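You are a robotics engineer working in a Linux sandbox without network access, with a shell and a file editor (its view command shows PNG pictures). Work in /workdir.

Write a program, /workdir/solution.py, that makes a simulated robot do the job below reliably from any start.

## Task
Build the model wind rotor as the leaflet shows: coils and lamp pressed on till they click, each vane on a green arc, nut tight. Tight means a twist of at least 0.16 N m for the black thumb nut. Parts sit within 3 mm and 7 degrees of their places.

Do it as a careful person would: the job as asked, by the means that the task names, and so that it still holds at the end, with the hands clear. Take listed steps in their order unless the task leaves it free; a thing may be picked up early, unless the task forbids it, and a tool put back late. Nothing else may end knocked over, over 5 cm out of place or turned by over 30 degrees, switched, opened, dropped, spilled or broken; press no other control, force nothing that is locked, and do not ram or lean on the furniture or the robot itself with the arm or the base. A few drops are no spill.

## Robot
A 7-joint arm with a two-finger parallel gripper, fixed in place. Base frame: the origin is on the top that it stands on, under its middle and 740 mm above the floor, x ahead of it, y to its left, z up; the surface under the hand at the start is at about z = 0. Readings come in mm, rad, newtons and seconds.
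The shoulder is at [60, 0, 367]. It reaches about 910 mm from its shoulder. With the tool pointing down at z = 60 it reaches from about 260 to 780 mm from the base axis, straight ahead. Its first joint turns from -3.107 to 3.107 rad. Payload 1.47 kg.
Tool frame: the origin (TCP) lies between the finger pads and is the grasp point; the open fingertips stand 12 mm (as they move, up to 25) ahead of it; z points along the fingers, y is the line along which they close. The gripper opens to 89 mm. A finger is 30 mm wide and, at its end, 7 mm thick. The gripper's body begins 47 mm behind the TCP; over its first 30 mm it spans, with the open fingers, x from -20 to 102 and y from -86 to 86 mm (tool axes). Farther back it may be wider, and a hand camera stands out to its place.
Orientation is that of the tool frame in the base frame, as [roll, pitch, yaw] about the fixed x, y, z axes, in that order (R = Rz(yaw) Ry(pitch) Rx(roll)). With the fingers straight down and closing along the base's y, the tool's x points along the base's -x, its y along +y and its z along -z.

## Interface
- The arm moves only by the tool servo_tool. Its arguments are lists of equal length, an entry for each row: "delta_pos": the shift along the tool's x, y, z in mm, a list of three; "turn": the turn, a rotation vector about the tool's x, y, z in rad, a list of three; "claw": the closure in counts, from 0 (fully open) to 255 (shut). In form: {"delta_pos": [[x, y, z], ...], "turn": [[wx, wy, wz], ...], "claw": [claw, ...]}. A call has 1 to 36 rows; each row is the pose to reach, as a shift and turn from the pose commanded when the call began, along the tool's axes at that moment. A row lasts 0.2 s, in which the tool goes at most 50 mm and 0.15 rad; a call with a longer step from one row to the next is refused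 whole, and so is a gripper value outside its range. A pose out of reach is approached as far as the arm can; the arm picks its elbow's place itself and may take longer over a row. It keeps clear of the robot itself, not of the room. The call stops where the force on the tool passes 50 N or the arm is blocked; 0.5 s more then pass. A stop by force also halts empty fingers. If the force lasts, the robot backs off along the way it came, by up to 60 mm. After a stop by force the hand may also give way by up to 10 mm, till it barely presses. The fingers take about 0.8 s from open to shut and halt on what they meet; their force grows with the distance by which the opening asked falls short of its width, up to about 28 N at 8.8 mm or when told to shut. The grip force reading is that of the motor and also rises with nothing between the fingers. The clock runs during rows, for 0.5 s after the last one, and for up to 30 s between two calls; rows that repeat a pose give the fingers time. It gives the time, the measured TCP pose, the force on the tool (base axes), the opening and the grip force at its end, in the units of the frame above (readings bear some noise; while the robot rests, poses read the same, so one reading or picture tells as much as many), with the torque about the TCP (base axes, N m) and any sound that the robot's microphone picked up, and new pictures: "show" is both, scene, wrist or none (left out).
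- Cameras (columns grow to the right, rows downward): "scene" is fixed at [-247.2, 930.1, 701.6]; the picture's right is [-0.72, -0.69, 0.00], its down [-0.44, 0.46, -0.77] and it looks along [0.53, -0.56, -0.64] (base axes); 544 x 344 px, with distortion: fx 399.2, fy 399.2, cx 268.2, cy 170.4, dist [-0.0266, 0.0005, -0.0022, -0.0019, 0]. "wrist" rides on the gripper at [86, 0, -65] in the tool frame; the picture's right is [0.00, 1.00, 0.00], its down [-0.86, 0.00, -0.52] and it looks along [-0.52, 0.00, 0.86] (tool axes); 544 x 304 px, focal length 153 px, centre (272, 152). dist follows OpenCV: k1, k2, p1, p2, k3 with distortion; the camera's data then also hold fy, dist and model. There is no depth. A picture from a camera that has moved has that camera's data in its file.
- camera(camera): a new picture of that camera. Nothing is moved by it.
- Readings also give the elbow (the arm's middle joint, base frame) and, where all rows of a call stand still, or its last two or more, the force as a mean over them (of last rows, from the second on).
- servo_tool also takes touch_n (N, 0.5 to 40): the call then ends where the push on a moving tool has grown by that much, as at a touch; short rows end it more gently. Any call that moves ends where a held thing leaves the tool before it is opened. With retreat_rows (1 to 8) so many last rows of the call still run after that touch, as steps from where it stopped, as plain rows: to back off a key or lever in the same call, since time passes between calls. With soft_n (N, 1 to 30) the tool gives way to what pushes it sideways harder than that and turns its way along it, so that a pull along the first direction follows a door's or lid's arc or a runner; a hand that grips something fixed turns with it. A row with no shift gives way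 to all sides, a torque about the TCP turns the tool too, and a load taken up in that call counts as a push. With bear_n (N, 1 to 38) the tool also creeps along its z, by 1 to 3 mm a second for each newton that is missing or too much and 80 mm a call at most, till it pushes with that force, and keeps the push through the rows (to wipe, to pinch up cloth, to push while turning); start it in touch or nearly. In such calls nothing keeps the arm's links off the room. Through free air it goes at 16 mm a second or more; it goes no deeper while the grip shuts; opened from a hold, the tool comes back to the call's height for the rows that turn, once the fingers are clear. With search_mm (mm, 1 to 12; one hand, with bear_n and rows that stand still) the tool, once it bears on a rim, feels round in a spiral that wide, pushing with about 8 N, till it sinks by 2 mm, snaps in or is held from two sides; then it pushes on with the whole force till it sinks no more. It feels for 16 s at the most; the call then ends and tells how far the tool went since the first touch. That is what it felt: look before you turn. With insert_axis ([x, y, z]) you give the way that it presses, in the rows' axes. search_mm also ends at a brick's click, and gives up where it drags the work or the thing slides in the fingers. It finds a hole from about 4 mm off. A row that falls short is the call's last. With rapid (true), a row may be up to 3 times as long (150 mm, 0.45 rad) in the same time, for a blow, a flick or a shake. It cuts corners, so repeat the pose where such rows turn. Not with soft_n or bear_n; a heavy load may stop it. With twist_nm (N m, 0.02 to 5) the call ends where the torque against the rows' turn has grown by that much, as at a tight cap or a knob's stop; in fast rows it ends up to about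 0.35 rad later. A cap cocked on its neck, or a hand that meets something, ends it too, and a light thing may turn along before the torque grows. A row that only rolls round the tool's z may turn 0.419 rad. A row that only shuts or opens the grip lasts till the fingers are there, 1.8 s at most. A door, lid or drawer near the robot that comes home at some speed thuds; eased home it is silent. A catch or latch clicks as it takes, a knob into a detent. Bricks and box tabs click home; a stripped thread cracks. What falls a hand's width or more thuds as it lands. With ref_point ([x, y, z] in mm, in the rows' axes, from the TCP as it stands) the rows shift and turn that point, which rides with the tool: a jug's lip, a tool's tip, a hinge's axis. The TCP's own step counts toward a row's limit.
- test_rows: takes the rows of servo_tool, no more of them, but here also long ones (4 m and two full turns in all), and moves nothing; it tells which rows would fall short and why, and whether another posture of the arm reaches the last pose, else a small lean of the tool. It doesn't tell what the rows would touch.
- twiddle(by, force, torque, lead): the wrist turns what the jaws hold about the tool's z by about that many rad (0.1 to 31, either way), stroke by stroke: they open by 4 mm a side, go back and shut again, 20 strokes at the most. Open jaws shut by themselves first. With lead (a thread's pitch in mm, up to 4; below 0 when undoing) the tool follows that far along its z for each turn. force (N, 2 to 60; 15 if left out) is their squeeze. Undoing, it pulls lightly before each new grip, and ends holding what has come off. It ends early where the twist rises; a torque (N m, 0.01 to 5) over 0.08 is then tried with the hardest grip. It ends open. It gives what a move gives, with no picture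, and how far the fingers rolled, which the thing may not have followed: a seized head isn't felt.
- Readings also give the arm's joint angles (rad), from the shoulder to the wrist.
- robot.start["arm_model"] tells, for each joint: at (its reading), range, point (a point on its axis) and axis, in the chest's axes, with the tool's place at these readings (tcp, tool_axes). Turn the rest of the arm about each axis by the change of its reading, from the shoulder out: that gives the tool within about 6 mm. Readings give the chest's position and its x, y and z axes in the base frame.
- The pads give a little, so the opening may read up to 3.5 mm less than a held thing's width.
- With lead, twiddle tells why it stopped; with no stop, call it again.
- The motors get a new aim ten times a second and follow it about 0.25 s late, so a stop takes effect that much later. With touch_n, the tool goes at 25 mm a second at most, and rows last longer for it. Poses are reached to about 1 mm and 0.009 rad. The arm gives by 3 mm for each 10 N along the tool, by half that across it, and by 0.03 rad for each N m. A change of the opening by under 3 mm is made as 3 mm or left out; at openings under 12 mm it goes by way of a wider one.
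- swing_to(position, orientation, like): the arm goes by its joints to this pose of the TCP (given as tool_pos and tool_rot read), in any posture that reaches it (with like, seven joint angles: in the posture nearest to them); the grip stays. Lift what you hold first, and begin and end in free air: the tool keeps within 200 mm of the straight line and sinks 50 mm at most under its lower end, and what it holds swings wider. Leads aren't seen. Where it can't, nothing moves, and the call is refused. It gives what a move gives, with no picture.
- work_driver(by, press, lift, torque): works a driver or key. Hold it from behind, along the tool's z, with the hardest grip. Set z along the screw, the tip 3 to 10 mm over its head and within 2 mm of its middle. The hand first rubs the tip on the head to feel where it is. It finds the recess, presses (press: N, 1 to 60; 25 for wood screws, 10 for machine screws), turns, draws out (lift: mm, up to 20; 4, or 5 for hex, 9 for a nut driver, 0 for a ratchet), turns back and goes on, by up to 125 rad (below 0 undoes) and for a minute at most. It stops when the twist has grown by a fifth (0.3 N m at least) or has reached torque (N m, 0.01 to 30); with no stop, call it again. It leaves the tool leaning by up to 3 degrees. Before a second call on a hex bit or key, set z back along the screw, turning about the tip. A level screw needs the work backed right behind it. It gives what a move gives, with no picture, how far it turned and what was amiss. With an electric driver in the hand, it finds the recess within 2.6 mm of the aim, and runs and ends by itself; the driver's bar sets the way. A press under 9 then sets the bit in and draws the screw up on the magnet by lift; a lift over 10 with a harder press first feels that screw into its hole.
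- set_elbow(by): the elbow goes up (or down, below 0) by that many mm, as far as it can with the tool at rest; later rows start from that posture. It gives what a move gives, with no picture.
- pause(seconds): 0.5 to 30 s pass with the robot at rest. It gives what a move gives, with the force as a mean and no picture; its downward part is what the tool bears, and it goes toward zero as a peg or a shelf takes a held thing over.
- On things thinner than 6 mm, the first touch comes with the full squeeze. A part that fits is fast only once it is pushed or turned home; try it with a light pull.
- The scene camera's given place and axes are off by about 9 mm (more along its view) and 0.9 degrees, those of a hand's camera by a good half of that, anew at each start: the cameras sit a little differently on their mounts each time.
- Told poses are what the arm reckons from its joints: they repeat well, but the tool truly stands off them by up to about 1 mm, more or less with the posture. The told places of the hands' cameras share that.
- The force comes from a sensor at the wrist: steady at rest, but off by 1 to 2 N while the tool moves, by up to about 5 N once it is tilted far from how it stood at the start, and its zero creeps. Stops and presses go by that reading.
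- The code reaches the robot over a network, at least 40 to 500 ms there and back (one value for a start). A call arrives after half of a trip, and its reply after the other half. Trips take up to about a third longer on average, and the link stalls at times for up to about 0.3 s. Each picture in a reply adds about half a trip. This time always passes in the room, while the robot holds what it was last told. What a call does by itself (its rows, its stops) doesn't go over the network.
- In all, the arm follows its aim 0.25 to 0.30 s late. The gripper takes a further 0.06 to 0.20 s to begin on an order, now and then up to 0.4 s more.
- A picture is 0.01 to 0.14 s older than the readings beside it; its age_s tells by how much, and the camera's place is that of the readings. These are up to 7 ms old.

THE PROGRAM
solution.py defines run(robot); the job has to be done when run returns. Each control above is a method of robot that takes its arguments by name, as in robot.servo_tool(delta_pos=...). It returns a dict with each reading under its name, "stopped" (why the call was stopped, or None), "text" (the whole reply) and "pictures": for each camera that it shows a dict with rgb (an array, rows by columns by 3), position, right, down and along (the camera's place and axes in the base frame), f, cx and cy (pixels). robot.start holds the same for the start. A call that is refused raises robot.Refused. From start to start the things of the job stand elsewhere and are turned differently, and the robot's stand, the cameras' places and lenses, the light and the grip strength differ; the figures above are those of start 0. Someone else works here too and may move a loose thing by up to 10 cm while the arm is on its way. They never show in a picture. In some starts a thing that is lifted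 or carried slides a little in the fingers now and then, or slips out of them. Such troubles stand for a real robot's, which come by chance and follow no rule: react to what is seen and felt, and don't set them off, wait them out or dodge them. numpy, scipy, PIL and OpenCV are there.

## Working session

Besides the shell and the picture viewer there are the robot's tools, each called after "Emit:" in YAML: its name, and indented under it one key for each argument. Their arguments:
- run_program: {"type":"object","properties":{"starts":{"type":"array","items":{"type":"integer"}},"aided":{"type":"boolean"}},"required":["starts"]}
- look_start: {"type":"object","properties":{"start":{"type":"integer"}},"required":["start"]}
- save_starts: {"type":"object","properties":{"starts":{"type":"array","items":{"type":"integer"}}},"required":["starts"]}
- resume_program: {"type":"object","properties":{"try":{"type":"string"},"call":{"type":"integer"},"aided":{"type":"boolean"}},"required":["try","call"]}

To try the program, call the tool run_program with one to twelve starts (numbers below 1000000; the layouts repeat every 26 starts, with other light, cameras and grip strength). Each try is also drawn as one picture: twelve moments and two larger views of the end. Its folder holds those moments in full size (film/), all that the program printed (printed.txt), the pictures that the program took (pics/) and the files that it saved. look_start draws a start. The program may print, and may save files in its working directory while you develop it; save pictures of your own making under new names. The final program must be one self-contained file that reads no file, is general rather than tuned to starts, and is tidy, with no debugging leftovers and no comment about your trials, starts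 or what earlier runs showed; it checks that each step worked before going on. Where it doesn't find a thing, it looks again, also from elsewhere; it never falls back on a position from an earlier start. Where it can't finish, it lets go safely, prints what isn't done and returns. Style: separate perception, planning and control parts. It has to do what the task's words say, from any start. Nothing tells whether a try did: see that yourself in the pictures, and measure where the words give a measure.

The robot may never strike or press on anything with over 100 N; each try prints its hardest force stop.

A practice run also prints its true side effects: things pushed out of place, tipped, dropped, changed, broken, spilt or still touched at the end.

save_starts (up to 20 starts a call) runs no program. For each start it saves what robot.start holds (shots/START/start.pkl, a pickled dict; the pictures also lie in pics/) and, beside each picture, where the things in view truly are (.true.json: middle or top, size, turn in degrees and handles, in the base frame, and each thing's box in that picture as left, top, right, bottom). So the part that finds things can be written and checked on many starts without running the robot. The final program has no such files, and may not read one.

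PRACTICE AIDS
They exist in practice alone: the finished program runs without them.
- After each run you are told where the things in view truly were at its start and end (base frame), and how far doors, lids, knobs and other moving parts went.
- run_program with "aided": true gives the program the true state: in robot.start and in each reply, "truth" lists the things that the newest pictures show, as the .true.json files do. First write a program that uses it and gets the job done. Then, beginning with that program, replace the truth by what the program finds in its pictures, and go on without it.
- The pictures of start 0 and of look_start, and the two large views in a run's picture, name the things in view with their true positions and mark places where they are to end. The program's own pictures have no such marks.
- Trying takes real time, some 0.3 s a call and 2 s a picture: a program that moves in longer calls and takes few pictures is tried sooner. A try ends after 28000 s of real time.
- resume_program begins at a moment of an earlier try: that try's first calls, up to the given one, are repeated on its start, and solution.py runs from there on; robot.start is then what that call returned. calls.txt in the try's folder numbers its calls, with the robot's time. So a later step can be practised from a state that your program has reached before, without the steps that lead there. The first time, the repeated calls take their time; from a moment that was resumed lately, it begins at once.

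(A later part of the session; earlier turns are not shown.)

```bash
cd /workdir && cat src/d_planning.py src/dbg.py build.sh; cat dev/mock.py dev/why.py dev/sum.sh dev/f.sh
```

```text
# ======================================================================================
# Planning: the arm's postures, free room and routes
# ======================================================================================

SHOULDER = np.array([60.0, 0.0, 367.0])
UPPER_ARM, FOREARM, WRIST = np.array([[52.5, 0, 293], [-77.5, 0, 342.5], [-76, 0, 247]])
LOWEST_JOINTS = np.array([-2.9, -1.5, -1, 0.62, -1.5, -1.55, -2.97])
HIGHEST_JOINTS = np.array([2.9, 1.9, 1, 3.155, 1.5, 2.95, 2.97])
ARM_RADIUS, CEILING, ROUTE_MARGIN = 50.0, 310.0, 20.0
FOREARM_BALLS = np.concatenate([[(0, 30, 0), (0, -30, 0)], np.linspace((-77.5, 0, 70), FOREARM, 8)])
HOUSING_BALLS = np.array([(0, -48, 0), (0, -45, -40), (0, -25, -90)])
WRIST_BALLS = np.array([(-76, 0, -25), (-76, 0, 10), (-38, 0, 0)])
SLABS = {VANE_BOARD: BOARD_TOP, DISC_BOARD: BOARD_TOP, BASE: BASE_TOP, DISC: 8.6, WHITE_PLATE: PLATE, GREEN_PLATE: PLATE}
SIDESTEPS = [np.zeros(3)] + [heading(k * math.pi / 4) * length for length in (35, 70) for k in range(8)]


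def arm_chain(joints):
    """The middles of balls that fill the arm from its elbow on, and the tool's pose, at these joint angles."""
    turns = [rotation(axis * angle) for axis, angle in zip((EZ, EY, EZ, EY, EZ, EY, EZ), joints)]
    upper = turns[0] @ turns[1] @ turns[2]
    fore = upper @ turns[3]
    last = fore @ turns[4] @ turns[5]
    elbow = SHOULDER + upper @ UPPER_ARM
    wrist = elbow + fore @ FOREARM
    balls = [elbow + FOREARM_BALLS @ fore.T, wrist + HOUSING_BALLS @ (fore @ turns[4]).T, wrist + WRIST_BALLS @ last.T]
    return np.concatenate(balls), make_pose(wrist + last @ WRIST, last @ turns[6] * [-1, -1, 1])


def posture(pose):
    """The joint angles, elbow up and wrist unflipped, that give the tool this pose; else None."""
    x, y, z, tcp = pose[:3].T
    roll = np.linspace(-math.pi, math.pi, 121)
    offset = np.outer(np.cos(roll), x) - np.outer(np.sin(roll), y)
    wrist = tcp - WRIST[2] * z + WRIST[0] * offset - SHOULDER
    upper, fore, span = norm(UPPER_ARM), norm(FOREARM), norm(wrist)
    swing, slope = np.arctan2(wrist[:, 1], wrist[:, 0]), np.arccos(wrist[:, 2] / span)
    at_shoulder = np.arccos(((upper ** 2 + span ** 2 - fore ** 2) / (2 * upper * span)).clip(-1, 1))
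    at_wrist = np.arccos(((fore ** 2 + span ** 2 - upper ** 2) / (2 * fore * span)).clip(-1, 1))
    lift = slope - at_shoulder - math.atan2(UPPER_ARM[0], UPPER_ARM[2])
    pitch = slope + at_wrist - math.atan2(FOREARM[0], FOREARM[2])
    along = heading(swing) * np.sin(pitch)[:, None] + np.outer(np.cos(pitch), EZ)
    side, hinge = heading(swing + math.pi / 2), np.cross(offset, z)
    twist = np.arctan2((hinge * np.cross(along, side)).sum(1), (hinge * side).sum(1))
    bend = np.arctan2((offset * along).sum(1), along @ z)
    joints = np.column_stack([swing, lift, 0 * roll, pitch - lift, twist, bend, roll])
    misfit = (along * hinge).sum(1)
    roots = np.flatnonzero(misfit[:-1] * misfit[1:] <= 0)
    if not len(roots):
        return None
    k = roots[np.abs(twist[roots]).argmin()]
    found = joints[k] + (joints[k + 1] - joints[k]) * misfit[k] / (misfit[k] - misfit[k + 1] + 1e-15)
    return found if np.all((found > LOWEST_JOINTS) & (found < HIGHEST_JOINTS)) and norm(wrist[k, :2]) > 110 else None


def tool_down(position, side, lean=0.0):
    """The tool pointing down with its camera toward the heading side, and leaning that way."""
    return flat_pose(position, side) @ spin(EY * lean) @ spin(EX * math.pi)


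def high_posture(joints, radius):
    """A posture with the tool high up and pointing down, and the first and the last joint as in these."""
    raised = posture(tool_down(at_height(SHOULDER + EX * radius, CEILING), 0))
    return np.concatenate([joints[:1], raised[1:6], joints[6:]])


def strain(joints):
    """How awkward a posture is: 0 at ease, about 1 near a limit."""
    return (joints[4] / 1.3) ** 4 + (joints[6] / 2.9) ** 8 + max(0, 1.1 - joints[3]) + max(0, joints[3] - 2.95) * 4 + max(0, 0.35 - abs(joints[5])) * 3


class Scene:
    """What is known to stand on the table, and the tool's poses at which something went wrong."""

    def __init__(self):
        self.table, self.stand = Thing(TABLE, np.eye(4)), Thing(STAND, np.eye(4))
        self.things, self.mishaps = [self.table, self.stand], []

    def all(self, *shapes):
        return [thing for thing in self.things if thing.shape in shapes]

    def loose(self, *shapes):
        return [thing for thing in self.all(*shapes) if not thing.carrier]

    def built(self, *shapes):
        return [thing for thing in self.all(*shapes) if thing.carrier]

    def screens(self, thing):
        """The things that may hide this one."""
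        return [other for other in self.things if other is not thing and other.shape not in (TABLE, BACKDROP, VANE_BOARD, DISC_BOARD)
                and apart(other.middle, thing.middle) < other.shape.size + thing.shape.size + 80]

    def shift(self, thing, motion):
        """Moves a thing and all that is built on it."""
        thing.pose = motion @ thing.pose
        for rider in self.things:
            if rider.carrier is thing:
                self.shift(rider, motion)

    def drag(self, board, motion):
        """Moves a board or the base, and all that lies on it or is built on it."""
        for thing in self.loose(*GRIPS):
            if thing.gap(board, 3) < 3:
                thing.pose, thing.views = motion @ thing.pose if self.floor(thing.middle) else thing.pose, []
        self.shift(board, motion)

    def floor(self, points):
        """The height of the topmost flat face under each point."""
        heights = np.zeros(np.shape(points)[:-1])
        for slab in self.all(*SLABS):
            inside = slab.shape.solids[0].distance(carry(inverse(slab.pose), points) * [1, 1, 0] + EZ) < 0
            heights = np.maximum(heights, inside * (slab.pose[2, 3] + SLABS[slab.shape]))
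        return heights

    def is_taken(self, thing):
        """Whether something known fills the place where this part is thought to be."""
        return (thing.points[:, 2].min() < -7 or any(thing.gap(other, 1) < -3 for other in self.all(BACKDROP))
                or any(thing.gap(other, 1) < -3 - 3 * (other.shape in SLABS) or norm(thing.middle - other.middle) < 8
                       for other in self.screens(thing) if other.shape is not BASE))

    def rest(self, thing):
        """Raises a thing that was seen to reach into what it lies on."""
        if not thing.level and not (thing.shape is VANE and thing.upright):
            depth = -min(thing.gap(floor, 0.1) for floor in self.all(TABLE, VANE_BOARD, DISC_BOARD))
            thing.pose = shifted(thing.pose, EZ * depth)

    def covers(self, thing):
        """Whether another loose thing lies on this one."""
        lifted = [Thing(thing.shape, shifted(thing.pose, EZ * height)) for height in (6, 12, 18)]
        return any(other.middle[2] > thing.middle[2] and min(body.gap(other, 1) for body in lifted) < -0.8
                   for other in self.screens(thing) if not other.upright)

    def room(self, body, limit, ignore=()):
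        for thing in self.things:
            if limit > 0 and thing not in ignore:
                limit = body.gap(thing, limit)
        return limit

    def clearance(self, pose, opening, load=None, limit=30.0, ignore=()):
        """The free room round the hand, the arm and a load, which is a thing posed in the tool's frame."""
        joints = posture(pose)
        if joints is None:
            return -math.inf
        limit = self.room(Thing(hand_shape(round(opening)), pose), limit, ignore)
        if load:
            limit = self.room(Thing(load.shape, pose @ load.pose), limit, ignore)
        balls = arm_chain(joints)[0]
        for thing in self.things:
            if thing.pose[2, 3] + thing.shape.height > 100:
                room = thing.shape.distance(carry(inverse(thing.pose), balls), 90) - ARM_RADIUS
                limit = min(limit, 4 * room + 10 if thing.shape is BACKDROP else room)  # the backdrop has its own margin
        return limit

    def is_free(self, poses, opening, load, margin, ignore=()):
        return all(self.clearance(pose, opening, load, margin, ignore) >= margin for pose in poses)

    def exits(self, pose, opening, load=None):
        """Ways into free room as (corner, end): straight up or, failing that, first aside."""
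        margin = np.clip(self.clearance(pose, opening, load) - 1, 0.1, 5)
        for aside in SIDESTEPS:
            ends = [shifted(pose, aside)]
            if not self.is_free(steps(pose, ends[0], 18, 1), opening, load, margin):
                continue
            while ends[-1][2, 3] < CEILING - 5:
                above = shifted(ends[-1], EZ * min(45, CEILING - ends[-1][2, 3]))
                if not self.is_free(steps(ends[-1], above, 23, 1), opening, load, margin):
                    break
                ends.append(above)
            found = [(ends[0], end) for end in ends if self.is_free([end], opening, load, ROUTE_MARGIN)]
            if found:
                return found
        return []

    def route(self, start, goal, opening, load=None):
        """The lowest free way as (way out, legs by the joints, way in), or None."""
        def leg(first, last):
            joints = np.linspace(first, last, 2 + int(norm((last - first) * [1.5, 1.5, 1, 1, 1, 1, 0.6]) / 0.11))
            return [arm_chain(angles)[1] for angles in joints[1:]]

        pairs = sorted(itertools.product(self.exits(start, opening, load), self.exits(goal, opening, load)),
                       key=lambda pair: sum(end[2, 3] ** 2 for _, end in pair))
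        for stops, radius in [((), 0)] + list(itertools.product(([0.5], [0, 1]), (380, 300, 460))):
            for way_out, way_in in pairs:
                first, last = posture(way_out[1]), posture(way_in[1])
                postures = [first] + [high_posture(first + (last - first) * share, radius) for share in stops] + [last]
                legs = [leg(*ends) for ends in zip(postures, postures[1:])]
                legs[-1][-1] = way_in[1]
                if self.is_free(sum(legs, []), opening, load, ROUTE_MARGIN):
                    return way_out, legs, way_in
        return None

    def is_open(self, pose, opening, load=None):
        """Whether a way leads from the pose to high above the table."""
        return self.route(pose, arm_chain(high_posture(posture(pose), 300))[1], opening, load) is not None


class DBG:  #DBG
    trial = None  #DBG
    log, tag, time, truth, stock, resume, points, lines = [], '', 0, None, [], None, {}, []  #DBG
    @staticmethod  #DBG
    def reply(r):  #DBG
        keys = ('time', 'tool_', 'ft_', 'torque', 'opening', 'gripper_f', 'joint', 'elbow', 'chest', 'mean f', 'stops so', 'hardest press')  #DBG
        DBG.time = r.get('time', 0)  #DBG
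        if DBG.time > 3200 or DBG.points and DBG.time > DBG.points[list(DBG.points)[-1]]['time'] + 900: raise RuntimeError('CAP')  #DBG
        extra = [l[:330] for l in r.get('text', '').split('\n') if l and not l.startswith(keys) and 'as was asked' not in l]  #DBG
        if extra: DBG.say('    >', extra)  #DBG
    @staticmethod  #DBG
    def picture(arm, r):  #DBG
        pic = dict(r['pictures']['wrist']); DBG.truth = r.get('truth')  #DBG
        pic.update(tag=DBG.tag, pose=arm.pose, q=arm.joints, opening=arm.opening, truth=r.get('truth'), time=DBG.time, step=max(DBG.points, default=0)); DBG.log.append(pic)  #DBG
    @staticmethod  #DBG
    def note(**k):  #DBG
        if DBG.log: DBG.log[-1].update(k)  #DBG
    @staticmethod  #DBG
    def error(thing):  #DBG
        key = {'vane': 'rotor vane', 'white plate': 'white', 'green plate': 'green'}.get(thing.shape.name, thing.shape.name)  #DBG
        t = min([t for t in DBG.truth or [] if key in t['name']], key=lambda t: norm(thing.middle - t['centre']), default=None)  #DBG
        if not t: return ''  #DBG
        per = {'vane': 180, 'base': 360, 'white plate': 90, 'green plate': 90, 'magnet disc': 90}.get(thing.shape.name)  #DBG
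        return 'ERR%s' % np.round(thing.middle - t['centre'], 1) + (' yaw %.1f' % wrap(yaw_of(thing.pose) / DEG - t['yaw'], per) if per else '') + ' tilt %d' % t['tilt']  #DBG
    @staticmethod  #DBG
    def nearest(sc, pose, op, load=None, ign=()):  #DBG
        if posture(pose) is None: return 'ik'  #DBG
        bodies = [Thing(hand_shape(round(op)), pose)] + ([Thing(load.shape, pose @ load.pose)] if load else [])  #DBG
        g = min((h.gap(t, 30), h.shape.name[:1] + '-' + t.shape.name[:6]) for t in sc.things if t not in ign for h in bodies); c = sc.clearance(pose, op, load, 30, ign)  #DBG
        return 'ok' if c >= 30 else 'arm %.0f' % c if c < g[0] - .1 and g[0] > 0 else '%s %.1f' % (g[1], g[0])  #DBG
    @staticmethod  #DBG
    def why(sc, a, b, op, load):  #DBG
        return [([int(p[2, 3]) for _, p in sc.exits(x, op, load)] or [DBG.nearest(sc, p, op, load) for p in column(x, (0, 23, 45, 90))], posture(x)) for x in (a, b)]  #DBG
    @staticmethod  #DBG
    def say(*a):  #DBG
        DBG.lines.append(' '.join(' '.join(str(np.round(x, 2) if isinstance(x, (float, np.floating)) else np.round(x, 1) if isinstance(x, np.ndarray) else x).split()) for x in (DBG.time, '#%d' % (len(DBG.log) - 1)) + a))  #DBG
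    @staticmethod  #DBG
    def checkpoint(job, k, name):  #DBG
        import copy; DBG.say('=====', k, name)  #DBG
        DBG.points[k] = copy.deepcopy(dict(step=k, time=DBG.time, camera=vars(job.camera), claw=job.arm.claw, aim=job.arm.aim, things=[dict(pose=t.pose, shape=t.shape.name, carrier=t.carrier and job.scene.things.index(t.carrier)) for t in job.scene.things[2:]]))  #DBG
    @staticmethod  #DBG
    def restore(job):  #DBG
        s = DBG.resume  #DBG
        if not s: return 0  #DBG
        job.camera = Camera.__new__(Camera); vars(job.camera).update(s['camera']); job.arm.claw, job.arm.aim = s['claw'], s['aim']  #DBG
        job.scene = DBG.scene(s)  #DBG
        return s['step']  #DBG
    @staticmethod  #DBG
    def scene(s):  #DBG
        scene = Scene(); names = {v.name: v for v in list(globals().values()) if isinstance(v, Shape)}  #DBG
        scene.things += [Thing(names[t['shape']], t['pose']) for t in s['things']]  #DBG
        for a, t in zip(scene.things[2:], s['things']): a.carrier = scene.all(BASE)[0] if t.get('built_in') else t.get('carrier') and scene.things[t['carrier']]  #DBG
        return scene  #DBG
    @staticmethod  #DBG
    def save():  #DBG
        import pickle; pickle.dump(DBG.log, open('log.pkl', 'wb')); pickle.dump(DBG.points, open('points.pkl', 'wb')); open('say.txt', 'w').write('\n'.join(DBG.lines) + '\n')  #DBG
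np.set_printoptions(precision=2, suppress=True, linewidth=170)  #DBG
#!/bin/bash
# build.sh : debug build;  build.sh RUN START STEP : resume build (prints the call number);  build.sh final
cd /workdir
L="src/a_geometry.py src/dbg.py $(ls src/[b-z]_*.py)"
if [ "$1" = final ]; then cat ${L/src\/dbg.py/} | grep -v '#DBG' | sed 's/ if not DBG.resume else None//' > solution.py
else cat $L > solution.py
  if [ -n "$3" ]; then python3 dev/resume.py "$@"; fi
fi
python3 -c "import solution" && wc -l solution.py
import os
# flow/planning test with a kinematic stand-in for the robot and perception stubbed out
exec(open('/workdir/dev/lib.py').read())
NM={v.name:v for v in list(globals().values()) if isinstance(v,Shape)}
class Mock:
    class Refused(Exception): pass
    def __init__(s):
        st=pickle.load(open('/workdir/shots/0/start.pkl','rb')); s.start=st; s.T=make_pose(st['tool_pos'],Rotation.from_euler('xyz',st['tool_rot']).as_matrix()); s.o=89; s.t=0; s.n=0
        s.pic=st['pictures']['wrist']; s.mount=inverse(s.T)@told_pose(s.pic); s.w=0
    def rep(s,text=''):
        s.n+=1; q=posture(s.T)
        return {'time':round(s.t,1),'tool_pos':place_of(s.T),'tool_rot':Rotation.from_matrix(s.T[:3,:3]).as_euler('xyz'),'ft_force':[0,0,0],'torque':[0,0,0],'opening':s.o,'joint angles':np.zeros(7) if q is None else q,'text':text,'stopped':None}
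    def servo_tool(s,delta_pos,turn,claw,**k):
        if sys._getframe(5).f_code.co_name=='start_nut' and k.get('touch_n')==3 and delta_pos[-1][2]<-3: return s.rep()
        s.T=s.T@make_pose(delta_pos[-1],rotation(turn[-1])); s.t+=.2*len(claw)+.8
        f=sys._getframe(); 
        while f and f.f_code.co_name not in('take','press'): f=f.f_back
        if claw[-1]<255: s.w=0
        elif f and f.f_code.co_name=='take': s.w=f.f_locals['grip'].width
        s.o=max(s.w,90*(1-claw[-1]/255)); return s.rep('heard: snap' if f and f.f_code.co_name=='press' else '')
    def test_rows(s,**k): return {}
    def twiddle(s,**k): s.T=shifted(s.T,-EZ*6); return dict(s.rep(),stopped='torque asked')
    def pause(s,**k): return s.rep()
    def swing_to(s,position,orientation,like): s.T=make_pose(position,Rotation.from_euler('xyz',orientation).as_matrix()); s.t+=2; return s.rep()
    def camera(s,camera):
        P=s.T@s.mount; return {'pictures':{'wrist':dict(s.pic,position=P[:3,3],right=P[:3,0],down=P[:3,1],along=P[:3,2])}}
def fit(*a,**k): pass
def agreement(*a): return .8
def credit(*a): return .8
def calibrate(*a): return True
def face_base(*a): pass
def held_pose(h,*a): return h.pose
def take_white(*a): pass
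def settle(shape,poses,*a,**k): return .8,Thing(shape,poses[0])
def close_fit(thing,*a): return (.8 if thing in sys._getframe(2).f_locals["scene"].things else .6),Thing(thing.shape,thing.pose)
def candidates(*a): return []
def track(*a): return None
def find_leaflet(v,sc): return [t for t in WORLD if t.shape is LEAFLET][0]
def take_stock(v,sc,w,*a): sc.things+=[Thing(t.shape,t.pose) for t in WORLD if t.shape in w and not sc.all(t.shape)]
def one(s):
    global WORLD
    import signal; signal.signal(signal.SIGALRM,lambda *a:(_ for _ in ()).throw(TimeoutError())); signal.alarm(int(os.environ.get("T",150)))
    WORLD=W[s]; DBG.lines.clear(); DBG.log.clear(); m=Mock(); t=time.time(); DBG.save=lambda:0
    import io,contextlib; o=io.StringIO()
    with contextlib.redirect_stdout(o):
        try: run(m)
        except TimeoutError: print('TIMEOUT')
    pickle.dump(DBG.points,open(f'/tmp/mock{s}.pkl','wb')); DBG.points={}
    signal.alarm(0); open(f'/tmp/mock{s}.txt','w').write('\n'.join(DBG.lines))
    print(s,'cpu %.0f sim %.0f calls %d pics %d noroute %d'%(time.time()-t,m.t,m.n,len(DBG.log),sum('no route' in l for l in DBG.lines)),' | '.join(o.getvalue().split('\n'))[:300],flush=True)
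W=worlds()
if __name__=='__main__':
    from multiprocessing import Pool
    with Pool(2) as p: p.map(one,[int(a) for a in sys.argv[1:]] or sorted(W),1)
# why.py points.pkl step shape : why no grasp
exec(open('/workdir/dev/lib.py').read()); import collections
NM={v.name:v for v in list(globals().values()) if isinstance(v,Shape)}
sc=DBG.scene(pickle.load(open(sys.argv[1],'rb'))[int(sys.argv[2])]); sh=NM[sys.argv[3]]
for t in sc.loose(sh):
    print(t.middle,'r',apart(t.middle,SHOULDER),'axis',t.pose[:3,2],'y',t.pose[:3,1],'covered',sc.covers(t))
    for th,grips,goal,sk in [([t],GRIPS[sh],None,13)]+list(detours(sc,[t])):
        G=all_grasps(t,grips,sk); C=collections.Counter(); 
        for g in G:
            r=[DBG.nearest(sc,g.above(d),g.opening,None,[t]) for d in (.7,8,25,50)]; bad=[x for x in r if x=='ik' or x!='ok' and float(x.split()[-1])<.3]
            C[bad[0].rsplit(' ',1)[0] if bad else 'shut' if taking_effort(sc,g)==math.inf else 'closed' if not sc.is_open(g.above(45),g.opening) else 'OK' if not goal or any(goal.ranked(sc,Thing(sh,inverse(g.grip.pose)),g.grip.width+PLAY)) else 'noplace']+=1
            if C['OK']>3: break
        print(len(G),goal and len(goal.seats),dict(C))
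#!/bin/bash
# sum.sh run : setbacks of all starts
for d in /workdir/runs/$(printf %03d $1)_start*; do echo -n "== ${d##*start}: "; grep -E "SETBACK|=====" $d/say.txt | cut -c1-80 | awk '{t=int($1); if($3=="=====") printf "[%s@%d] ",$4,t; else {$1=$2=$3=""; printf "%d%s; ",t,$0}}' | sed 's/   */ /g; s/ the / /g'; echo; done
#!/bin/bash
# f.sh run start t0 t1 [width]
/workdir/dev/say.sh $1 $2 ${5:-170} | awk -v a=$3 -v b=$4 '$1>=a && $1<=b' | grep -v -e "> \['stopped: touch" | awk '$3=="sink"{n++; last=$0; next} {if(n){print last " x" n; n=0} print} END{if(n)print last " x" n}'
```

```bash
cd /workdir && grep -n "^def \|^class \|^[A-Z_, ]* = " src/a_geometry.py src/b_parts.py | cut -c1-220; cat dev/lib.py; cat dev/ed.py
```

```text
src/a_geometry.py:17:EX, EY, EZ = np.eye(3)
src/a_geometry.py:18:DEG = math.pi / 180
src/a_geometry.py:21:def norm(v):
src/a_geometry.py:25:def unit(v):
src/a_geometry.py:30:def wrap(angle, period=2 * math.pi):
src/a_geometry.py:34:def heading(angle):
src/a_geometry.py:38:def azimuth(v):
src/a_geometry.py:42:def angle_between(a, b):
src/a_geometry.py:46:def rotation(vector):
src/a_geometry.py:50:def rotvec(matrix):
src/a_geometry.py:54:def axes_from(z, x):
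src/a_geometry.py:60:def make_pose(position=(0, 0, 0), axes=None):
src/a_geometry.py:68:def flat_pose(position, yaw=0.0):
src/a_geometry.py:72:def spin(vector):
src/a_geometry.py:76:def inverse(pose):
src/a_geometry.py:80:def carry(pose, points):
src/a_geometry.py:84:def place_of(pose):
src/a_geometry.py:88:def yaw_of(pose):
src/a_geometry.py:92:def shifted(pose, shift):
src/a_geometry.py:96:def turned(pose, vector, about):
src/a_geometry.py:101:def turns(count):
src/a_geometry.py:105:def column(pose, heights):
src/a_geometry.py:109:def at_height(point, z):
src/a_geometry.py:113:def apart(a, b):
src/a_geometry.py:118:def blend(a, b, share):
src/a_geometry.py:123:def difference(a, b):
src/a_geometry.py:128:def steps(a, b, length, turn):
src/a_geometry.py:135:class Box:
src/a_geometry.py:161:class Rod:
src/b_parts.py:7:ANY, DARK, LIGHT, GREEN = range(4)  # what tells the inner side of an edge from the outer
src/b_parts.py:10:class Edge:
src/b_parts.py:20:class Flank:
src/b_parts.py:41:def shares(count):
src/b_parts.py:46:def circle(radius, z, at=(0, 0), cue=ANY):
src/b_parts.py:51:def line(a, b, outward, cue=ANY):
src/b_parts.py:56:def rectangle(x, y, z, cue=ANY):
src/b_parts.py:61:class Shape:
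src/b_parts.py:86:class Thing:
src/b_parts.py:121:def ring(name, radius, height, bore, cue=ANY):
src/b_parts.py:127:def lying_poses(shape):
src/b_parts.py:133:def plate_holes():
src/b_parts.py:137:def base_shape():
src/b_parts.py:146:def vane_shape():
src/b_parts.py:164:def board_shape(name, holders, pegs):
src/b_parts.py:174:def leaflet_shapes():
src/b_parts.py:184:def finger_tip(opening):
src/b_parts.py:190:def hand_shape(opening, whole=True):
src/b_parts.py:205:BASE_TOP, PIN_TOP, SHAFT_TOP, BOARD_TOP, PLATE = 22.0, 35.0, 185.0, 6.0, 6.0
src/b_parts.py:206:SLOT, POST, POST_RADIUS, VANE_APEX, VANE_END, VANE_TIP = 46.0, 17.0, 4.4, 15.1, 43.0, 48.6
src/b_parts.py:207:PIN_LENGTH = VANE_TIP - VANE_END
src/b_parts.py:208:COIL_PINS = [np.array([26.3 * a, 26.3 * b, BASE_TOP]) for a in (1, -1) for b in (1, -1)]
src/b_parts.py:209:LAMP_PIN = np.array([80.6, -56.2, BASE_TOP])
src/b_parts.py:210:HOLDERS = [np.array([x, y, 14.3]) for x in (60, -60) for y in (25, 95)]
src/b_parts.py:211:HOLDER_SEATS = [make_pose(holder + EZ * VANE_END) @ turn for holder in HOLDERS for turn in turns(2)]
src/b_parts.py:213:BASE, VANE = base_shape(), vane_shape()
src/b_parts.py:214:VANE_HOLES = Shape("holes", [Box((-25, -8, -VANE_TIP), (25, 8, -VANE_END))], [circle(3.3, -VANE_END, s * POST * EX, DARK) for s in (1, -1)])
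src/b_parts.py:215:COIL, BEARING, TUBE = ring("coil", 12.9, 18, 4.9), ring("bearing", 10.8, 21, 4.75, DARK), ring("spacer tube", 8.8, 71, 4.5)
src/b_parts.py:216:COLLAR, NUT = ring("collar", 10.8, 9, 4.7), ring("thumb nut", 14.8, 15, 4.25)
src/b_parts.py:217:LAMP = Shape("lamp", [Rod(10.8, 0, 14), Rod(9.1, 14, 24), Rod(6.8, 24, 32)],
src/b_parts.py:220:DISC = Shape("magnet disc", [Rod(52, 0, 8), Box((-11.1, -11.1, 8), (11.1, 11.1, 28))],
src/b_parts.py:223:WHITE_PLATE = Shape("white plate", [Rod(72, 0, PLATE), Box((-15.9, -15.9, PLATE), (15.9, 15.9, 18))],
src/b_parts.py:225:GREEN_PLATE = Shape("green plate", [Rod(72, 0, PLATE), Rod(13.8, PLATE, 18)],
src/b_parts.py:227:VANE_BOARD, DISC_BOARD = board_shape("vane board", HOLDERS, []), board_shape("disc board", [], [(85, 110.5)])
src/b_parts.py:228:LEAFLET, BACKDROP = leaflet_shapes()
src/b_parts.py:229:FURNITURE = [VANE_BOARD, DISC_BOARD, BASE]
src/b_parts.py:230:KIT = [GREEN_PLATE, WHITE_PLATE, DISC, LAMP, BEARING, NUT, COLLAR, TUBE] + 4 * [VANE, COIL]
src/b_parts.py:231:ROTOR = Shape("rotor", [Rod(73, 43, 149), Rod(15, 149, SHAFT_TOP)])
src/b_parts.py:232:TABLE = Shape("table", [Box((-2000, -2000, -100), (2000, 2000, 0))])
src/b_parts.py:233:STAND = Shape("robot's stand", [Box((-125, -125, 58), (145, 215, 100)), Box((-125, -70, 0), (90, 160, 58)),
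import pickle,sys,glob,time
sys.path.insert(0,'/workdir/dev')
_f=['a_geometry','dbg']+sorted(g[13:-3] for g in glob.glob('/workdir/src/[b-z]_*.py'))
for _n in _f: exec(compile(open(f'/workdir/src/{_n}.py').read(),f'/workdir/src/{_n}.py','exec'))
def load(run,s): return pickle.load(open(f'/workdir/runs/{run:03d}_start{s}/log.pkl','rb'))
def sheet(ims,n,name='a'):
    ims=list(ims)
    while len(ims)%n: ims.append(ims[0]*0)
    cv2.imwrite(f'/workdir/v/{name}.png',np.vstack([np.hstack(ims[i:i+n]) for i in range(0,len(ims),n)])[...,::-1])
def swivel(q):
    e,w,T=arm_chain(q); a=unit(w-SHOULDER); up=unit(EZ-a*a[2]); e=e-SHOULDER
    return math.atan2(e@np.cross(a,up),e@up)
SETS=[(11,s) for s in (2,6,16,25)]+[(12,s) for s in (26,27,29,31,34,37,38,43)]
SH=dict(base=BASE,bearing=BEARING,magnet=DISC,white=WHITE_PLATE,green=GREEN_PLATE,tube=TUBE,collar=COLLAR,coil=COIL,nut=NUT,lamp=LAMP); SH['rotor vane']=VANE; SH['vane board']=VANE_BOARD
def shape_of(name):
    for k,s in SH.items():
        if k in name: return s
def getviews(run,s):
    L=load(run,s); cam=Camera(L[0],L[0]['pose']); V=[]
    for i,l in enumerate(L):
        v=View(cam,l,l['opening']); v.tag=l['tag']; v.truth=l['truth']; v.i=i; V.append(v)
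    return cam,V
def truths(V):
    T={}
    for v in V:
        for t in v.truth or []: T.setdefault((t['name'],tuple(t['centre'])),t)
    return list(T.values())
def flat_thing(t): return Thing(shape_of(t['name']),flat_pose(at_height(t['centre'],t['foot_top_z'][0]),t['yaw']*DEG))
def crop(v,thing,size=200,label='',dots=True,pad=5,others=(),gamma=.7):
    u=v.project(carry(thing.pose,thing.shape.points)); lo,hi=u.min(0).clip(0,544)-pad,u.max(0).clip(0,[544,304])+pad; c=(lo+hi)/2; s=size/(hi-lo).max()
    im=cv2.warpAffine(v.rgb,np.array([[s,0,size/2-s*c[0]],[0,s,size/2-s*c[1]]]),(size,size),flags=cv2.INTER_CUBIC)
    im=(255*(im.clip(0,255)/255.)**gamma).astype('u1')
    if dots:
        for p in v.project(v.outline(thing,others)[0]):
            x,y=np.round((p-c)*s+size/2).astype(int)
            if 0<=x<size and 0<=y<size: im[y:y+1+(size>250),x:x+1+(size>250)]=(255,0,255)
    cv2.putText(im,label,(2,12),0,.4,(255,255,0)); return im
NM={v.name:v for v in list(globals().values()) if isinstance(v,Shape)}
def worlds():
    W={s%26:[Thing(NM[n],p) for n,p in r[1]] for s,r in pickle.load(open('/workdir/dev/stock.pkl','rb')).items() if s!=25}
    for f in sorted(glob.glob('/workdir/runs/*/points.pkl')):
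        P=pickle.load(open(f,'rb'))
        if 1 in P and len(P[1]['things'])>=21: W[int(f.split('start')[1].split('/')[0].split('_')[0])%26]=DBG.scene(P[1]).things
    return W
def points(run,s): return pickle.load(open(f'/workdir/runs/{run:03d}_start{s}/points.pkl','rb'))
def sub(f,pairs):
    s=open('/workdir/src/'+f).read()
    for a,b in pairs:
        if isinstance(a,tuple): i=s.index(a[0]); j=s.index(a[1],i) if a[1] else len(s); s=s[:i]+b+s[j:]
        else:
            assert a in s,(f,a); s=s.replace(a,b)
    open('/workdir/src/'+f,'w').write(s)
```

```bash
cd /workdir && grep -n -E "twiddl|started|rolled" runs/023_start80/say.txt | cut -c1-600 | head -20; echo; grep -h -E "twiddl|started|rolled" runs/023_start81/say.txt | cut -c1-600 | head; dev/sum.sh 23 | cut -c1-900
```

```text
248:1670.2 #141 started [-0.7 -0.9 6.5] 6.51 [-1.6 -0.8 1. ] 1.71
249:1746.9 #141 > ['fingers rolled: 14.137', 'strokes: 6']
250:1746.9 #141 twiddled [355.5 13. 175.8] [-0.2 -0.4 0.1] 42.2
251:1821.8 #141 > ['fingers rolled: 15.882', 'strokes: 6']
252:1821.8 #141 twiddled [355.5 13.5 175.3] [-0.2 -0.3 0.2] 42.2
253:1864.5 #141 > ['fingers rolled: 3.84', 'strokes: 4', 'stopped: the twist at the wrist rose to the torque asked for']
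254:1864.5 #141 twiddled [354.5 14.1 175.1] [-0.1 -0.3 0.1] 42.2
263:1913.7 #143 > ['fingers rolled: 0.017', 'strokes: 2', 'stopped: the twist at the wrist rose to the torque asked for']
264:1913.7 #143 twiddled [355. 15.3 175.3] [-0.2 -0.2 0.3] 44.1
272:1958.1 #145 > ['fingers rolled: 0.017', 'strokes: 2', 'stopped: the twist at the wrist rose to the torque asked for']
273:1958.1 #145 twiddled [354.8 15.7 175.6] [-0.1 0.1 0.1] 45.2
281:2002.6 #147 > ['fingers rolled: 0.017', 'strokes: 2', 'stopped: the twist at the wrist rose to the torque asked for']
282:2002.6 #147 twiddled [355. 15.6 175.2] [-0.1 0.1 0.4] 44.1
289:2047.2 #149 > ['fingers rolled: 0.017', 'strokes: 2', 'stopped: the twist at the wrist rose to the torque asked for']
290:2047.2 #149 twiddled [354.8 14.4 175.2] [-0.2 0. 0.1] 44.1
297:2092.3 #151 > ['fingers rolled: 0.122', 'strokes: 2', 'stopped: the twist at the wrist rose to the torque asked for']
298:2092.3 #151 twiddled [354.8 14.7 175.3] [-0.3 0.1 0.3] 44.8
306:2137.4 #153 > ['fingers rolled: 0.017', 'strokes: 2', 'stopped: the twist at the wrist rose to the torque asked for']
307:2137.4 #153 twiddled [355. 14.6 175.3] [-0.3 0.2 0.3] 44.1
314:2182.3 #155 > ['fingers rolled: 0.017', 'strokes: 2', 'stopped: the twist at the wrist rose to the torque asked for']

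1419.8 #140 started [-0.6 -1.2 6.9] 7.0 [ 2.2 -2.8 -1.5] 1.76
1490.1 #140 > ['fingers rolled: 16.93', 'strokes: 6']
1490.1 #140 twiddled [349.5 30.8 174.3] [-0.3 0.8 -1. ] 44.8
1552.3 #140 > ['fingers rolled: 15.708', 'strokes: 6']
1552.3 #140 twiddled [349.7 30.9 170.3] [-0.4 0.7 -1.5] 44.8
1575.4 #140 > ['fingers rolled: 1.466', 'strokes: 3', 'stopped: the twist at the wrist rose to the torque asked for']
1575.4 #140 twiddled [349.7 31.5 169.6] [-0.3 0.6 -1.7] 44.8
== 103: [-1@0] [0@123] [1@123] [2@288] [3@372] [4@473] [5@582] [6@668] [7@742] [8@799] [9@863] [10@934] [11@985] [12@1091] [13@1194] 1373 a part was not where it had been; 1468 there is no way to vane's place; 1854 vane can't be taken; [17@2097] 
== 74: [-1@0] [0@110] [1@110] [2@252] [3@335] [4@414] [5@521] [6@602] [7@670] [8@723] [9@775] [10@854] [11@982] [12@1075] [13@1213] 1252 fingers missed vane; 1291 fingers missed vane; 1328 fingers missed vane; 1453 a part was not where it had been; [14@1547] [15@1608] [16@1659] [17@1908] [17@1910] 
== 78: [-1@0] [0@153] [1@153] [2@239] [3@304] [4@383] 396 a part was not where it had been; [5@477] [6@555] [7@629] [8@692] [9@752] [10@819] [11@919] [12@1051] 1086 fingers missed vane; 1134 fingers missed vane; 1184 fingers missed vane; [13@1351] 1494 vane can't be taken; 1577 a part slipped out of fingers; [14@1676] 1700 a part slipped out of fingers; 1739 arm was stopped on its way; 1825 a part was not where it had been; [13@1950] [14@2173] [15@2214] [16@2259] [17@2460] [17@2463] 
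== 79: [-1@0] 113 views of base don't agree; [0@260] [1@260] [2@408] [3@509] [4@607] [5@691] [6@800] [7@889] [8@955] [9@1019] [10@1100] [11@1229] [12@1348] [13@1481] 1876 vane can't be taken; 2375 vane can't be taken; [17@2382] 
== 80: [-1@0] [0@134] [1@134] [2@257] [3@357] [4@459] [5@555] [6@651] [7@731] [8@796] 825 a part slipped out of fingers; [9@912] [10@988] [11@1103] [12@1248] [13@1363] [14@1484] [15@1552] [16@1612] 1864 nut didn't run down its thread; 1913 nut didn't run down its thread; 1958 nut didn't run down its thread; 2002 nut didn't run down its thread; 2047 nut didn't run down its thread; 2092 nut didn't run down its thread; 2137 nut didn't run down its thread; 2182 nut didn't run down its thread; 2227 nut didn't run down its thread; 2271 nut didn't run down its thread; 2316 nut didn't run down its thread; 2360 nut didn't run down its thread; [17@2360] [17@2365] 
== 81: [-1@0] [0@109] [1@109] [2@189] [3@264] [4@350] [5@432] 458 arm was stopped on its way; [6@550] [7@620] [8@686] [9@744] [10@813] [11@905] [12@996] [13@1085] [14@1215] [15@1273] [16@1323] [17@1577] [17@1580] 
== 82: [-1@0] [0@130] [1@130] [2@224] [3@300] [4@394] [5@487] [6@590] [7@651] 725 magnet disc doesn't sit in its place; [8@857] [9@930] [10@1011] [11@1131] 1183 a part was not where it had been; [12@1307] [13@1413] [14@1536] [15@1591] [16@1639] [17@1892] [17@1894] 
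== 84: [-1@0] [0@110] [1@110] [2@210] [3@275] [4@348] [5@434] [6@511] [7@581] [8@640] [9@699] [10@761] 957 a part was not where it had been; 1041 a part was not where it had been; [11@1200] [12@1294] [13@1376] [14@1513] 1532 a part slipped out of fingers; [15@1614] [16@1666] [17@1861] [17@1863] 
```

```bash
cd /workdir && cat dev/grips.py; export OMP_NUM_THREADS=1; timeout 300 python3 dev/grips.py 23 | cut -c1-170 | grep -v "^.*top" | head -70
```

```text
# all recorded grasps of lying vanes: roll of pads to chord, hollow up?, result
exec(open('/workdir/dev/lib.py').read())
import re
for d in sorted(glob.glob('/workdir/runs/0[2-9]*_start*')):
    run,s=int(d.split('/')[-1][:3]),d.split('start')[1]
    if run<int(sys.argv[1]): continue
    try: lines=open(d+'/say.txt').read().split('\n'); L=load(run,s)
    except Exception: continue
    for k,l in enumerate(lines):
        m=re.match(r'\S+ #(\d+) pre .* cost (\S+) (\S+)',l)
        if not m: continue
        e=L[int(m[1])]
        if e.get('shape')!='vane' or abs(e['thing'][2,2])>.9: continue
        T,H=e['thing'],e['pose']; y=T[:3,:3].T@H[:3,1]
        res=next((x for x in lines[k+1:k+6] if 'gripped' in x or 'SETBACK' in x),'')
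        roll=abs(math.degrees(math.atan(y[1]/y[0])))
        if roll>5 or float(m[3])>.6 or 'gripped 4' not in res: print(run,s,m[1],'r%.0f'%apart(T[:3,3],SHOULDER),'up' if T[2,1]<0 else 'dn','vroll %.0f'%math.degrees(math.asin(abs(T[2,0]))),'roll %.0f skew %.0f'%(roll,abs(math.degrees(math.asin(y[2])))),'cost',m[3],res.split(' ',2)[-1][:60])
        else: print('.',end='')
23 103 24 r428 dn vroll 18 roll 12 skew 0 cost 0.73 gripped 42.8 [ 0.7 -0. -1.6] [ 0. 0. -0.2]
23 103 88 r452 dn vroll 5 roll 0 skew 0 cost 0.68 gripped 43.7 [-0.2 -0.1 -0.4] [0.6 0.3 0. ]
23 103 98 r237 dn vroll 1 roll 3 skew 0 cost 0.72 gripped 43.7 [-1.1 0.1 -1.4] [-0.5 0.3 3.3]
23 103 108 r459 dn vroll 14 roll 10 skew 0 cost 1.51 gripped 42.3 [-0.6 0.1 0.6] [-2.3 1.5 2.6]
23 103 121 r250 dn vroll 1 roll 0 skew 0 cost 0.72 gripped 43.7 [-1.1 -0.1 -0.9] [0.5 0.4 0. ]
..23 74 104 r409 dn vroll 11 roll 1 skew 0 cost 1.6 gripped 43.6 [-0.8 -0. -1.7] [ 0.3 0.6 -0.3]
23 74 108 r382 dn vroll 1 roll 1 skew 0 cost 0.78 gripped 43.6 [ 1.1 -0.2 -1.5] [ 0.8 0.7 -0.5]
23 74 118 r619 dn vroll 1 roll 1 skew 26 cost 1.37 gripped 36.0 [-1.1 0. -1.4] [0. 0.4 9.7]
23 74 123 r610 dn vroll 3 roll 3 skew 0 cost 1.38 gripped 28.8 [1.5 0.5 3.2] [ 0.1 -0.5 7.6]
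23 74 128 r613 dn vroll 2 roll 3 skew 26 cost 0.95 gripped 32.0 [-0.7 -0. -1.3] [-0.9 0.3 13.8]
.23 74 146 r390 dn vroll 3 roll 3 skew 0 cost 0.72 gripped 43.6 [-1.4 -0. -1.2] [0.6 0.4 3.2]
.23 78 96 r710 dn vroll 0 roll 1 skew 0 cost 0.92 gripped 43.6 [ 0.5 0.8 -1.2] [-0.1 -0.1 1.8]
23 78 100 r470 dn vroll 2 roll 1 skew 0 cost 0.72 gripped 43.6 [-0.7 -0. -1.6] [ 0. -0.4 0.7]
23 78 110 r765 dn vroll 5 roll 2 skew 26 cost 0.72 gripped 0.0 [-1.2 -0.6 -1.3] [-0.6 -2.5 14.4]
23 78 117 r772 dn vroll 9 roll 2 skew 26 cost 0.5 gripped 32.0 [0.2 0.2 0.7] [ 0. -0.1 10.6]
23 78 124 r778 dn vroll 12 roll 1 skew 25 cost 1.38 gripped 34.4 [-2.1 -0.3 -1.6] [-0.5 -1.7 8.9]
23 78 129 r778 dn vroll 11 roll 1 skew 13 cost 1.15 gripped 46.0 [ 1. 0.5 -1.4] [-0.3 -1. 3. ]
23 78 133 r455 dn vroll 5 roll 1 skew 0 cost 0.72 gripped 43.2 [ 0.5 -0.1 0.1] [-0.3 -0.5 0.6]
23 78 161 r746 dn vroll 0 roll 0 skew 26 cost 0.95 gripped 42.8 [ 0.9 -0. -2.1] [-1. -0.1 6.9]
23 78 166 r406 dn vroll 2 roll 0 skew 0 cost 0.78 gripped 43.6 [ 0.6 0.1 -0.8] [ 0.1 -0.5 1.4]
23 78 199 r451 dn vroll 2 roll 1 skew 0 cost 0.72 gripped 43.6 [-1.3 -0.2 -1.7] [-0.4 -0.4 1.2]
...23 79 124 r306 dn vroll 13 roll 2 skew 0 cost 0.92 gripped 43.2 [ 0.1 -0.1 0.9] [ 0. -1.1 0.3]
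23 79 134 r591 dn vroll 16 roll 12 skew 0 cost 1.84 gripped 42.9 [ 1.5 0.4 -1.6] [-0.6 0.3 2.3]
...23 80 118 r567 up vroll 29 roll 12 skew 0 cost 0.86 gripped 42.9 [ 0.7 0.2 -1.3] [0.3 0.6 2.6]
...23 81 109 r578 dn vroll 8 roll 4 skew 0 cost 0.95 gripped 43.5 [-0.3 -0.5 -1.6] [ 0.5 0.4 -0.6]
.23 82 88 r368 dn vroll 5 roll 0 skew 0 cost 0.78 gripped 43.7 [ 1.5 0.3 -1.3] [-1. -0.2 -0.4]
23 82 109 r657 dn vroll 1 roll 0 skew 0 cost 0.82 gripped 43.7 [ 2. 0. -1.] [-1.2 -0.3 -0.7]
23 82 119 r520 up vroll 1 roll 0 skew 0 cost 0.66 gripped 43.7 [ 0.6 0.1 -2. ] [-0.2 1. 0.8]
.23 84 78 r553 dn vroll 0 roll 1 skew 0 cost 0.72 gripped 43.6 [-0.9 0.3 -1.7] [-0.6 -0.5 0.9]
..23 84 114 r801 dn vroll 17 roll 12 skew 0 cost 1.04 gripped 43.2 [ 1. 0.1 -1.2] [-1.6 -1.2 3.7]
23 84 124 r624 dn vroll 0 roll 0 skew 0 cost 0.68 gripped 43.6 [ 1.7 -0.1 -1.2] [-0.6 -0.6 0.9]
23 84 134 r658 dn vroll 11 roll 0 skew 0 cost 1.15 gripped 43.6 [ 0.3 0.7 -2.2] [-1.9 -0.4 4. ]
23 84 138 r497 dn vroll 1 roll 0 skew 0 cost 0.82 gripped 43.6 [ 1.1 0.1 -1.1] [-0.1 -0.5 0.7]
```

```bash
cd /workdir && sed -n '/^def credit/,/^def rotor_turn/p' src/c_search.py; sed -n '/^def vane_shape/,/^def leaflet_shapes/p;/^class Thing/,/^def ring/p' src/b_parts.py
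```

```text
def credit(thing, views, others=()):
    """How well the views bear the thing's edges and its colour out, from 0 to 1."""
    score = np.mean([agreement(thing, view, others) for view in views]) * ramp(thing.points[:, 2].min(), -13, -3)
    if thing.shape in TINTS:
        tone, none, full = LYING_VANE_TINT if thing.shape is VANE and not thing.upright else TINTS[thing.shape]
        points = carry(thing.pose, thing.shape.core)
        found = [sample(view.tones[..., TONES.index(tone)], view.project(points[view.shows(points, others)])) for view in views]
        score *= ramp(np.concatenate(found + [[0]]).clip(0, 1).mean(), none, full)
    return score


def face_base(base, views):
    """Turns the base round if the lamp's pin and its label show at the opposite corner."""
    corner = np.array([(x, y, BASE_TOP) for x in range(34, 88) for y in range(-69, -48)])
    base.pose = max((base.pose @ turn for turn in turns(2)),
                    key=lambda pose: np.median([sample(view.rgb, view.project(carry(pose, corner))).std(0).sum() for view in views]))


def settle(shape, poses, views, give, others=(), reach=4):
    """Fits the shape from each of the poses and their lookalikes, and returns the best (credit, thing)."""
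    trials = [Thing(shape, turned(pose, pose[:3, 2] * turn, carry(pose, shape.middle)))
              for pose in poses for turn in LOOKALIKE_TURNS.get(shape, [0])]
    for thing in trials:
        fit([thing], views, give, np.geomspace(reach, 2, 4), others)
    best = max(trials, key=lambda thing: credit(thing, views, others))
    fit([best], views, give, (2, 1.5), others)
    return credit(best, views, others), best


def track(group, views, span):
    """The motion of the group's first thing, if it is seen to have slid by up to span with the rest on it; else None."""
    def moved(motion):
        return [Thing(thing.shape, motion @ thing.pose) for thing in group]

    def score(motion):
        thing, *riders = moved(motion)
        return credit(thing, views, riders)

    def likeliest(angle):
        turn = turned(np.eye(4), EZ * angle, group[0].middle)
        thing, *riders = moved(turn)
        thing, *riders = moved(shifted(turn, shifts[sum(view.match(thing, shifts, riders) for view in views).argmax()]))
        fit([thing], views, FLAT, (4, 3, 2, 1.5), riders)
        return thing.pose @ inverse(group[0].pose)

    before = score(np.eye(4))
    if before > 0.55:
        return None
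    shifts = np.array([(x, y, 0) for x, y in itertools.product(np.arange(-span, span, 2.5), repeat=2) if math.hypot(x, y) < span])
    motion = max(map(likeliest, (shares(group[0].shape.size / 10) - 0.5) * 0.5), key=score)
    DBG.say('track', group[0].shape.name, before, score(motion), moved(motion)[0].middle - group[0].middle, DBG.error(moved(motion)[0]))  #DBG
    return motion if score(motion) > max(0.45, before + 0.15) else None


def close_fit(thing, views, others):
    """The (credit, thing) that close views show at a thing's place; one that stands is level unless they show otherwise."""
    shape, foot = thing.shape, thing.points[:, 2].min()
    if thing.upright:
        level = turned(thing.pose, np.cross(thing.pose[:3, 2], EZ) * np.sign(thing.pose[2, 2]), thing.middle)
        foot = Thing(shape, level).points[:, 2].min()
        floors = (0, BOARD_TOP) if foot < BOARD_TOP + 3 and shape is not VANE else [foot]
        trials = [(settle(shape, [shifted(level, EZ * (z - foot))], views, FLAT, others, 8), z) for z in floors]
        (score, seen), _ = max(trials, key=lambda trial: trial[0][0] - 0.02 * abs(trial[1] - foot))
    else:
        score, seen = settle(shape, [thing.pose], views, FREE, others, 8)
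    if thing.upright or score < 0.68:
        poses = [seen.pose] + [shifted(thing.pose, aside / 4) for aside in SIDESTEPS[1:9] if not thing.upright]
        if shape.radius < 16 and score < 0.5:
            under = at_height(seen.middle, foot)
            poses += [shifted(turn @ lying_poses(shape)[0], under) for turn in turns(12)] + [make_pose(under)]
        loose_score, loose = settle(shape, poses, views, FREE, others, 8)
        if loose_score > score + (0.15 if thing.upright else 0.03) and loose.points[:, 2].min() > -6:
            return loose_score, loose
    return score, seen


def held_pose(load, views, others, may_tip):
    """The pose of a load in the tool's frame; it may have slid downward and tipped between the pads."""
    def score(pose, view):
        seen = Thing(load.shape, view.tool @ pose)
        frame = axes_from(seen.middle - view.eye, view.tool[:3, 1])
        fit([seen], [view], [0.5, 0.3, 3, 0.002, 0.002, 0.002], (2, 1.5, 1.5), others, frame=frame)
        return agreement(seen, view, others)

    def trial(slide, tip):
        pose = turned(shifted(load.pose, -tool[2, :3] * slide), EY * tip * DEG, EZ * 18)
        return np.mean([score(pose, view) for view in views]) - 0.07 * (bool(slide) + bool(tip)) - 0.004 * (slide + abs(tip)), pose

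    tool = views[0].tool
    trials = [trial(slide, tip) for slide in range(0, 13, 2) for tip in ((0, 4, -4, 8, -8) if may_tip else [0])]
    best, pose = max(trials, key=lambda found: found[0])
    seen = Thing(load.shape, tool @ (pose if best > 0.3 else load.pose))
    if load.shape in SLABS:
        fit([seen], views[:1], [2, 2, 2, 0.03, 0.03, 0.03], (3, 2, 1.5), others)
    DBG.note(load=inverse(tool) @ seen.pose, shape=load.shape.name)  #DBG
    off = inverse(tool @ load.pose) @ seen.pose; DBG.say('load', [int(100 * t) for t in (trials[0][0], best, 0, 0)], carry(off, load.shape.middle) - load.shape.middle, rotvec(off) / DEG, DBG.error(Thing(load.shape, views[-1].tool @ inverse(tool) @ seen.pose)))  #DBG
    return inverse(tool) @ seen.pose


def rotor_turn(things, views, others):
class Thing:
    """A shape at a pose. Once it is built in, it has a carrier; once it is looked at closely, views and their credit."""

    def __init__(self, shape, pose):
        self.shape, self.pose, self.carrier, self.views, self.credit = shape, pose, None, [], 0.0

    @property
    def points(self):
        return carry(self.pose, self.shape.points)

    @property
    def top(self):
        return at_height(self.middle, self.points[:, 2].max())

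    @property
    def level(self):
        return abs(self.pose[2, 2]) > 0.9999

    @property
    def middle(self):
        return carry(self.pose, self.shape.middle)

    @property
    def upright(self):
        return abs(self.pose[2, 2]) > 0.9

    def gap(self, other, limit):
        """The least distance to another thing, or the limit if that is less."""
        if math.dist(self.middle, other.middle) > self.shape.size + other.shape.size + limit:
            return limit
        mine = inverse(other.pose) @ self.pose
        limit = other.shape.distance(carry(mine, self.shape.points), limit)
        return self.shape.distance(carry(inverse(mine), other.shape.points), limit) if limit > 0 else limit


def ring(name, radius, height, bore, cue=ANY):
def vane_shape():
    """Two posts with a pin at each end, and a bent wall between them that bulges toward y."""
    bend, centre = 19.0, np.array([0, VANE_APEX - 19.0, 0])
    solids = [Box((bend - 2.2, -4, -VANE_END), (bend - 0.3, 4, VANE_END), flat_pose(centre, math.pi / 2 + angle))
              for angle in np.linspace(-0.87, 0.87, 5)]
    edges = [Flank((bend, 2 - VANE_END), (bend, VANE_END - 2), centre, GREEN, facing=0.35)]
    wall, around = heading(math.pi / 2 + np.linspace(-1.05, 1.05, 14)), heading(2 * math.pi * shares(10))
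    for end, radius in itertools.product((EZ, -EZ), (bend, bend - 2)):
        edges.append(Edge(centre + wall * radius + end * VANE_END, np.cross(EZ, wall), end, GREEN))
    for post in (POST * EX, -POST * EX):
        solids += [Rod(POST_RADIUS, -VANE_END, VANE_END, post), Rod(2.5, -VANE_TIP, VANE_TIP, post)]
        edges.append(Flank((POST_RADIUS, 2 - VANE_END), (POST_RADIUS, VANE_END - 2), post, GREEN))
        for s in (1, -1):
            edges.append(Edge(post + around * POST_RADIUS + s * EZ * VANE_END, np.cross(EZ, around), s * EZ, GREEN))
            edges.append(Flank((2.8, s * (VANE_END + 2.2) - 2), (2.8, s * (VANE_END + 2.2) + 2), post, GREEN))
    return Shape("vane", solids, edges)


def board_shape(name, holders, pegs):
    x, y = 135, 155.3
    solids = [Box((-x, -y, 0), (x, y, BOARD_TOP))] + [Rod(3.5, BOARD_TOP, 27, peg) for peg in pegs]
    for s in (1, -1):
        solids += [Box((s * x, -y, 0), (s * (x - 3.8), y, 10)), Box((-x, s * y, 0), (x, s * (y - 3.8), 10))]
    solids += [Box((-28.3, -10.2, -9), (28.3, 22.3, 0), make_pose(holder)) for holder in holders]
    holes = [circle(3.4, holder[2], holder + s * POST * EX, DARK) for holder in holders for s in (1, -1)]
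    return Shape(name, solids, rectangle(x, y, 10) + holes)


def leaflet_shapes():
```

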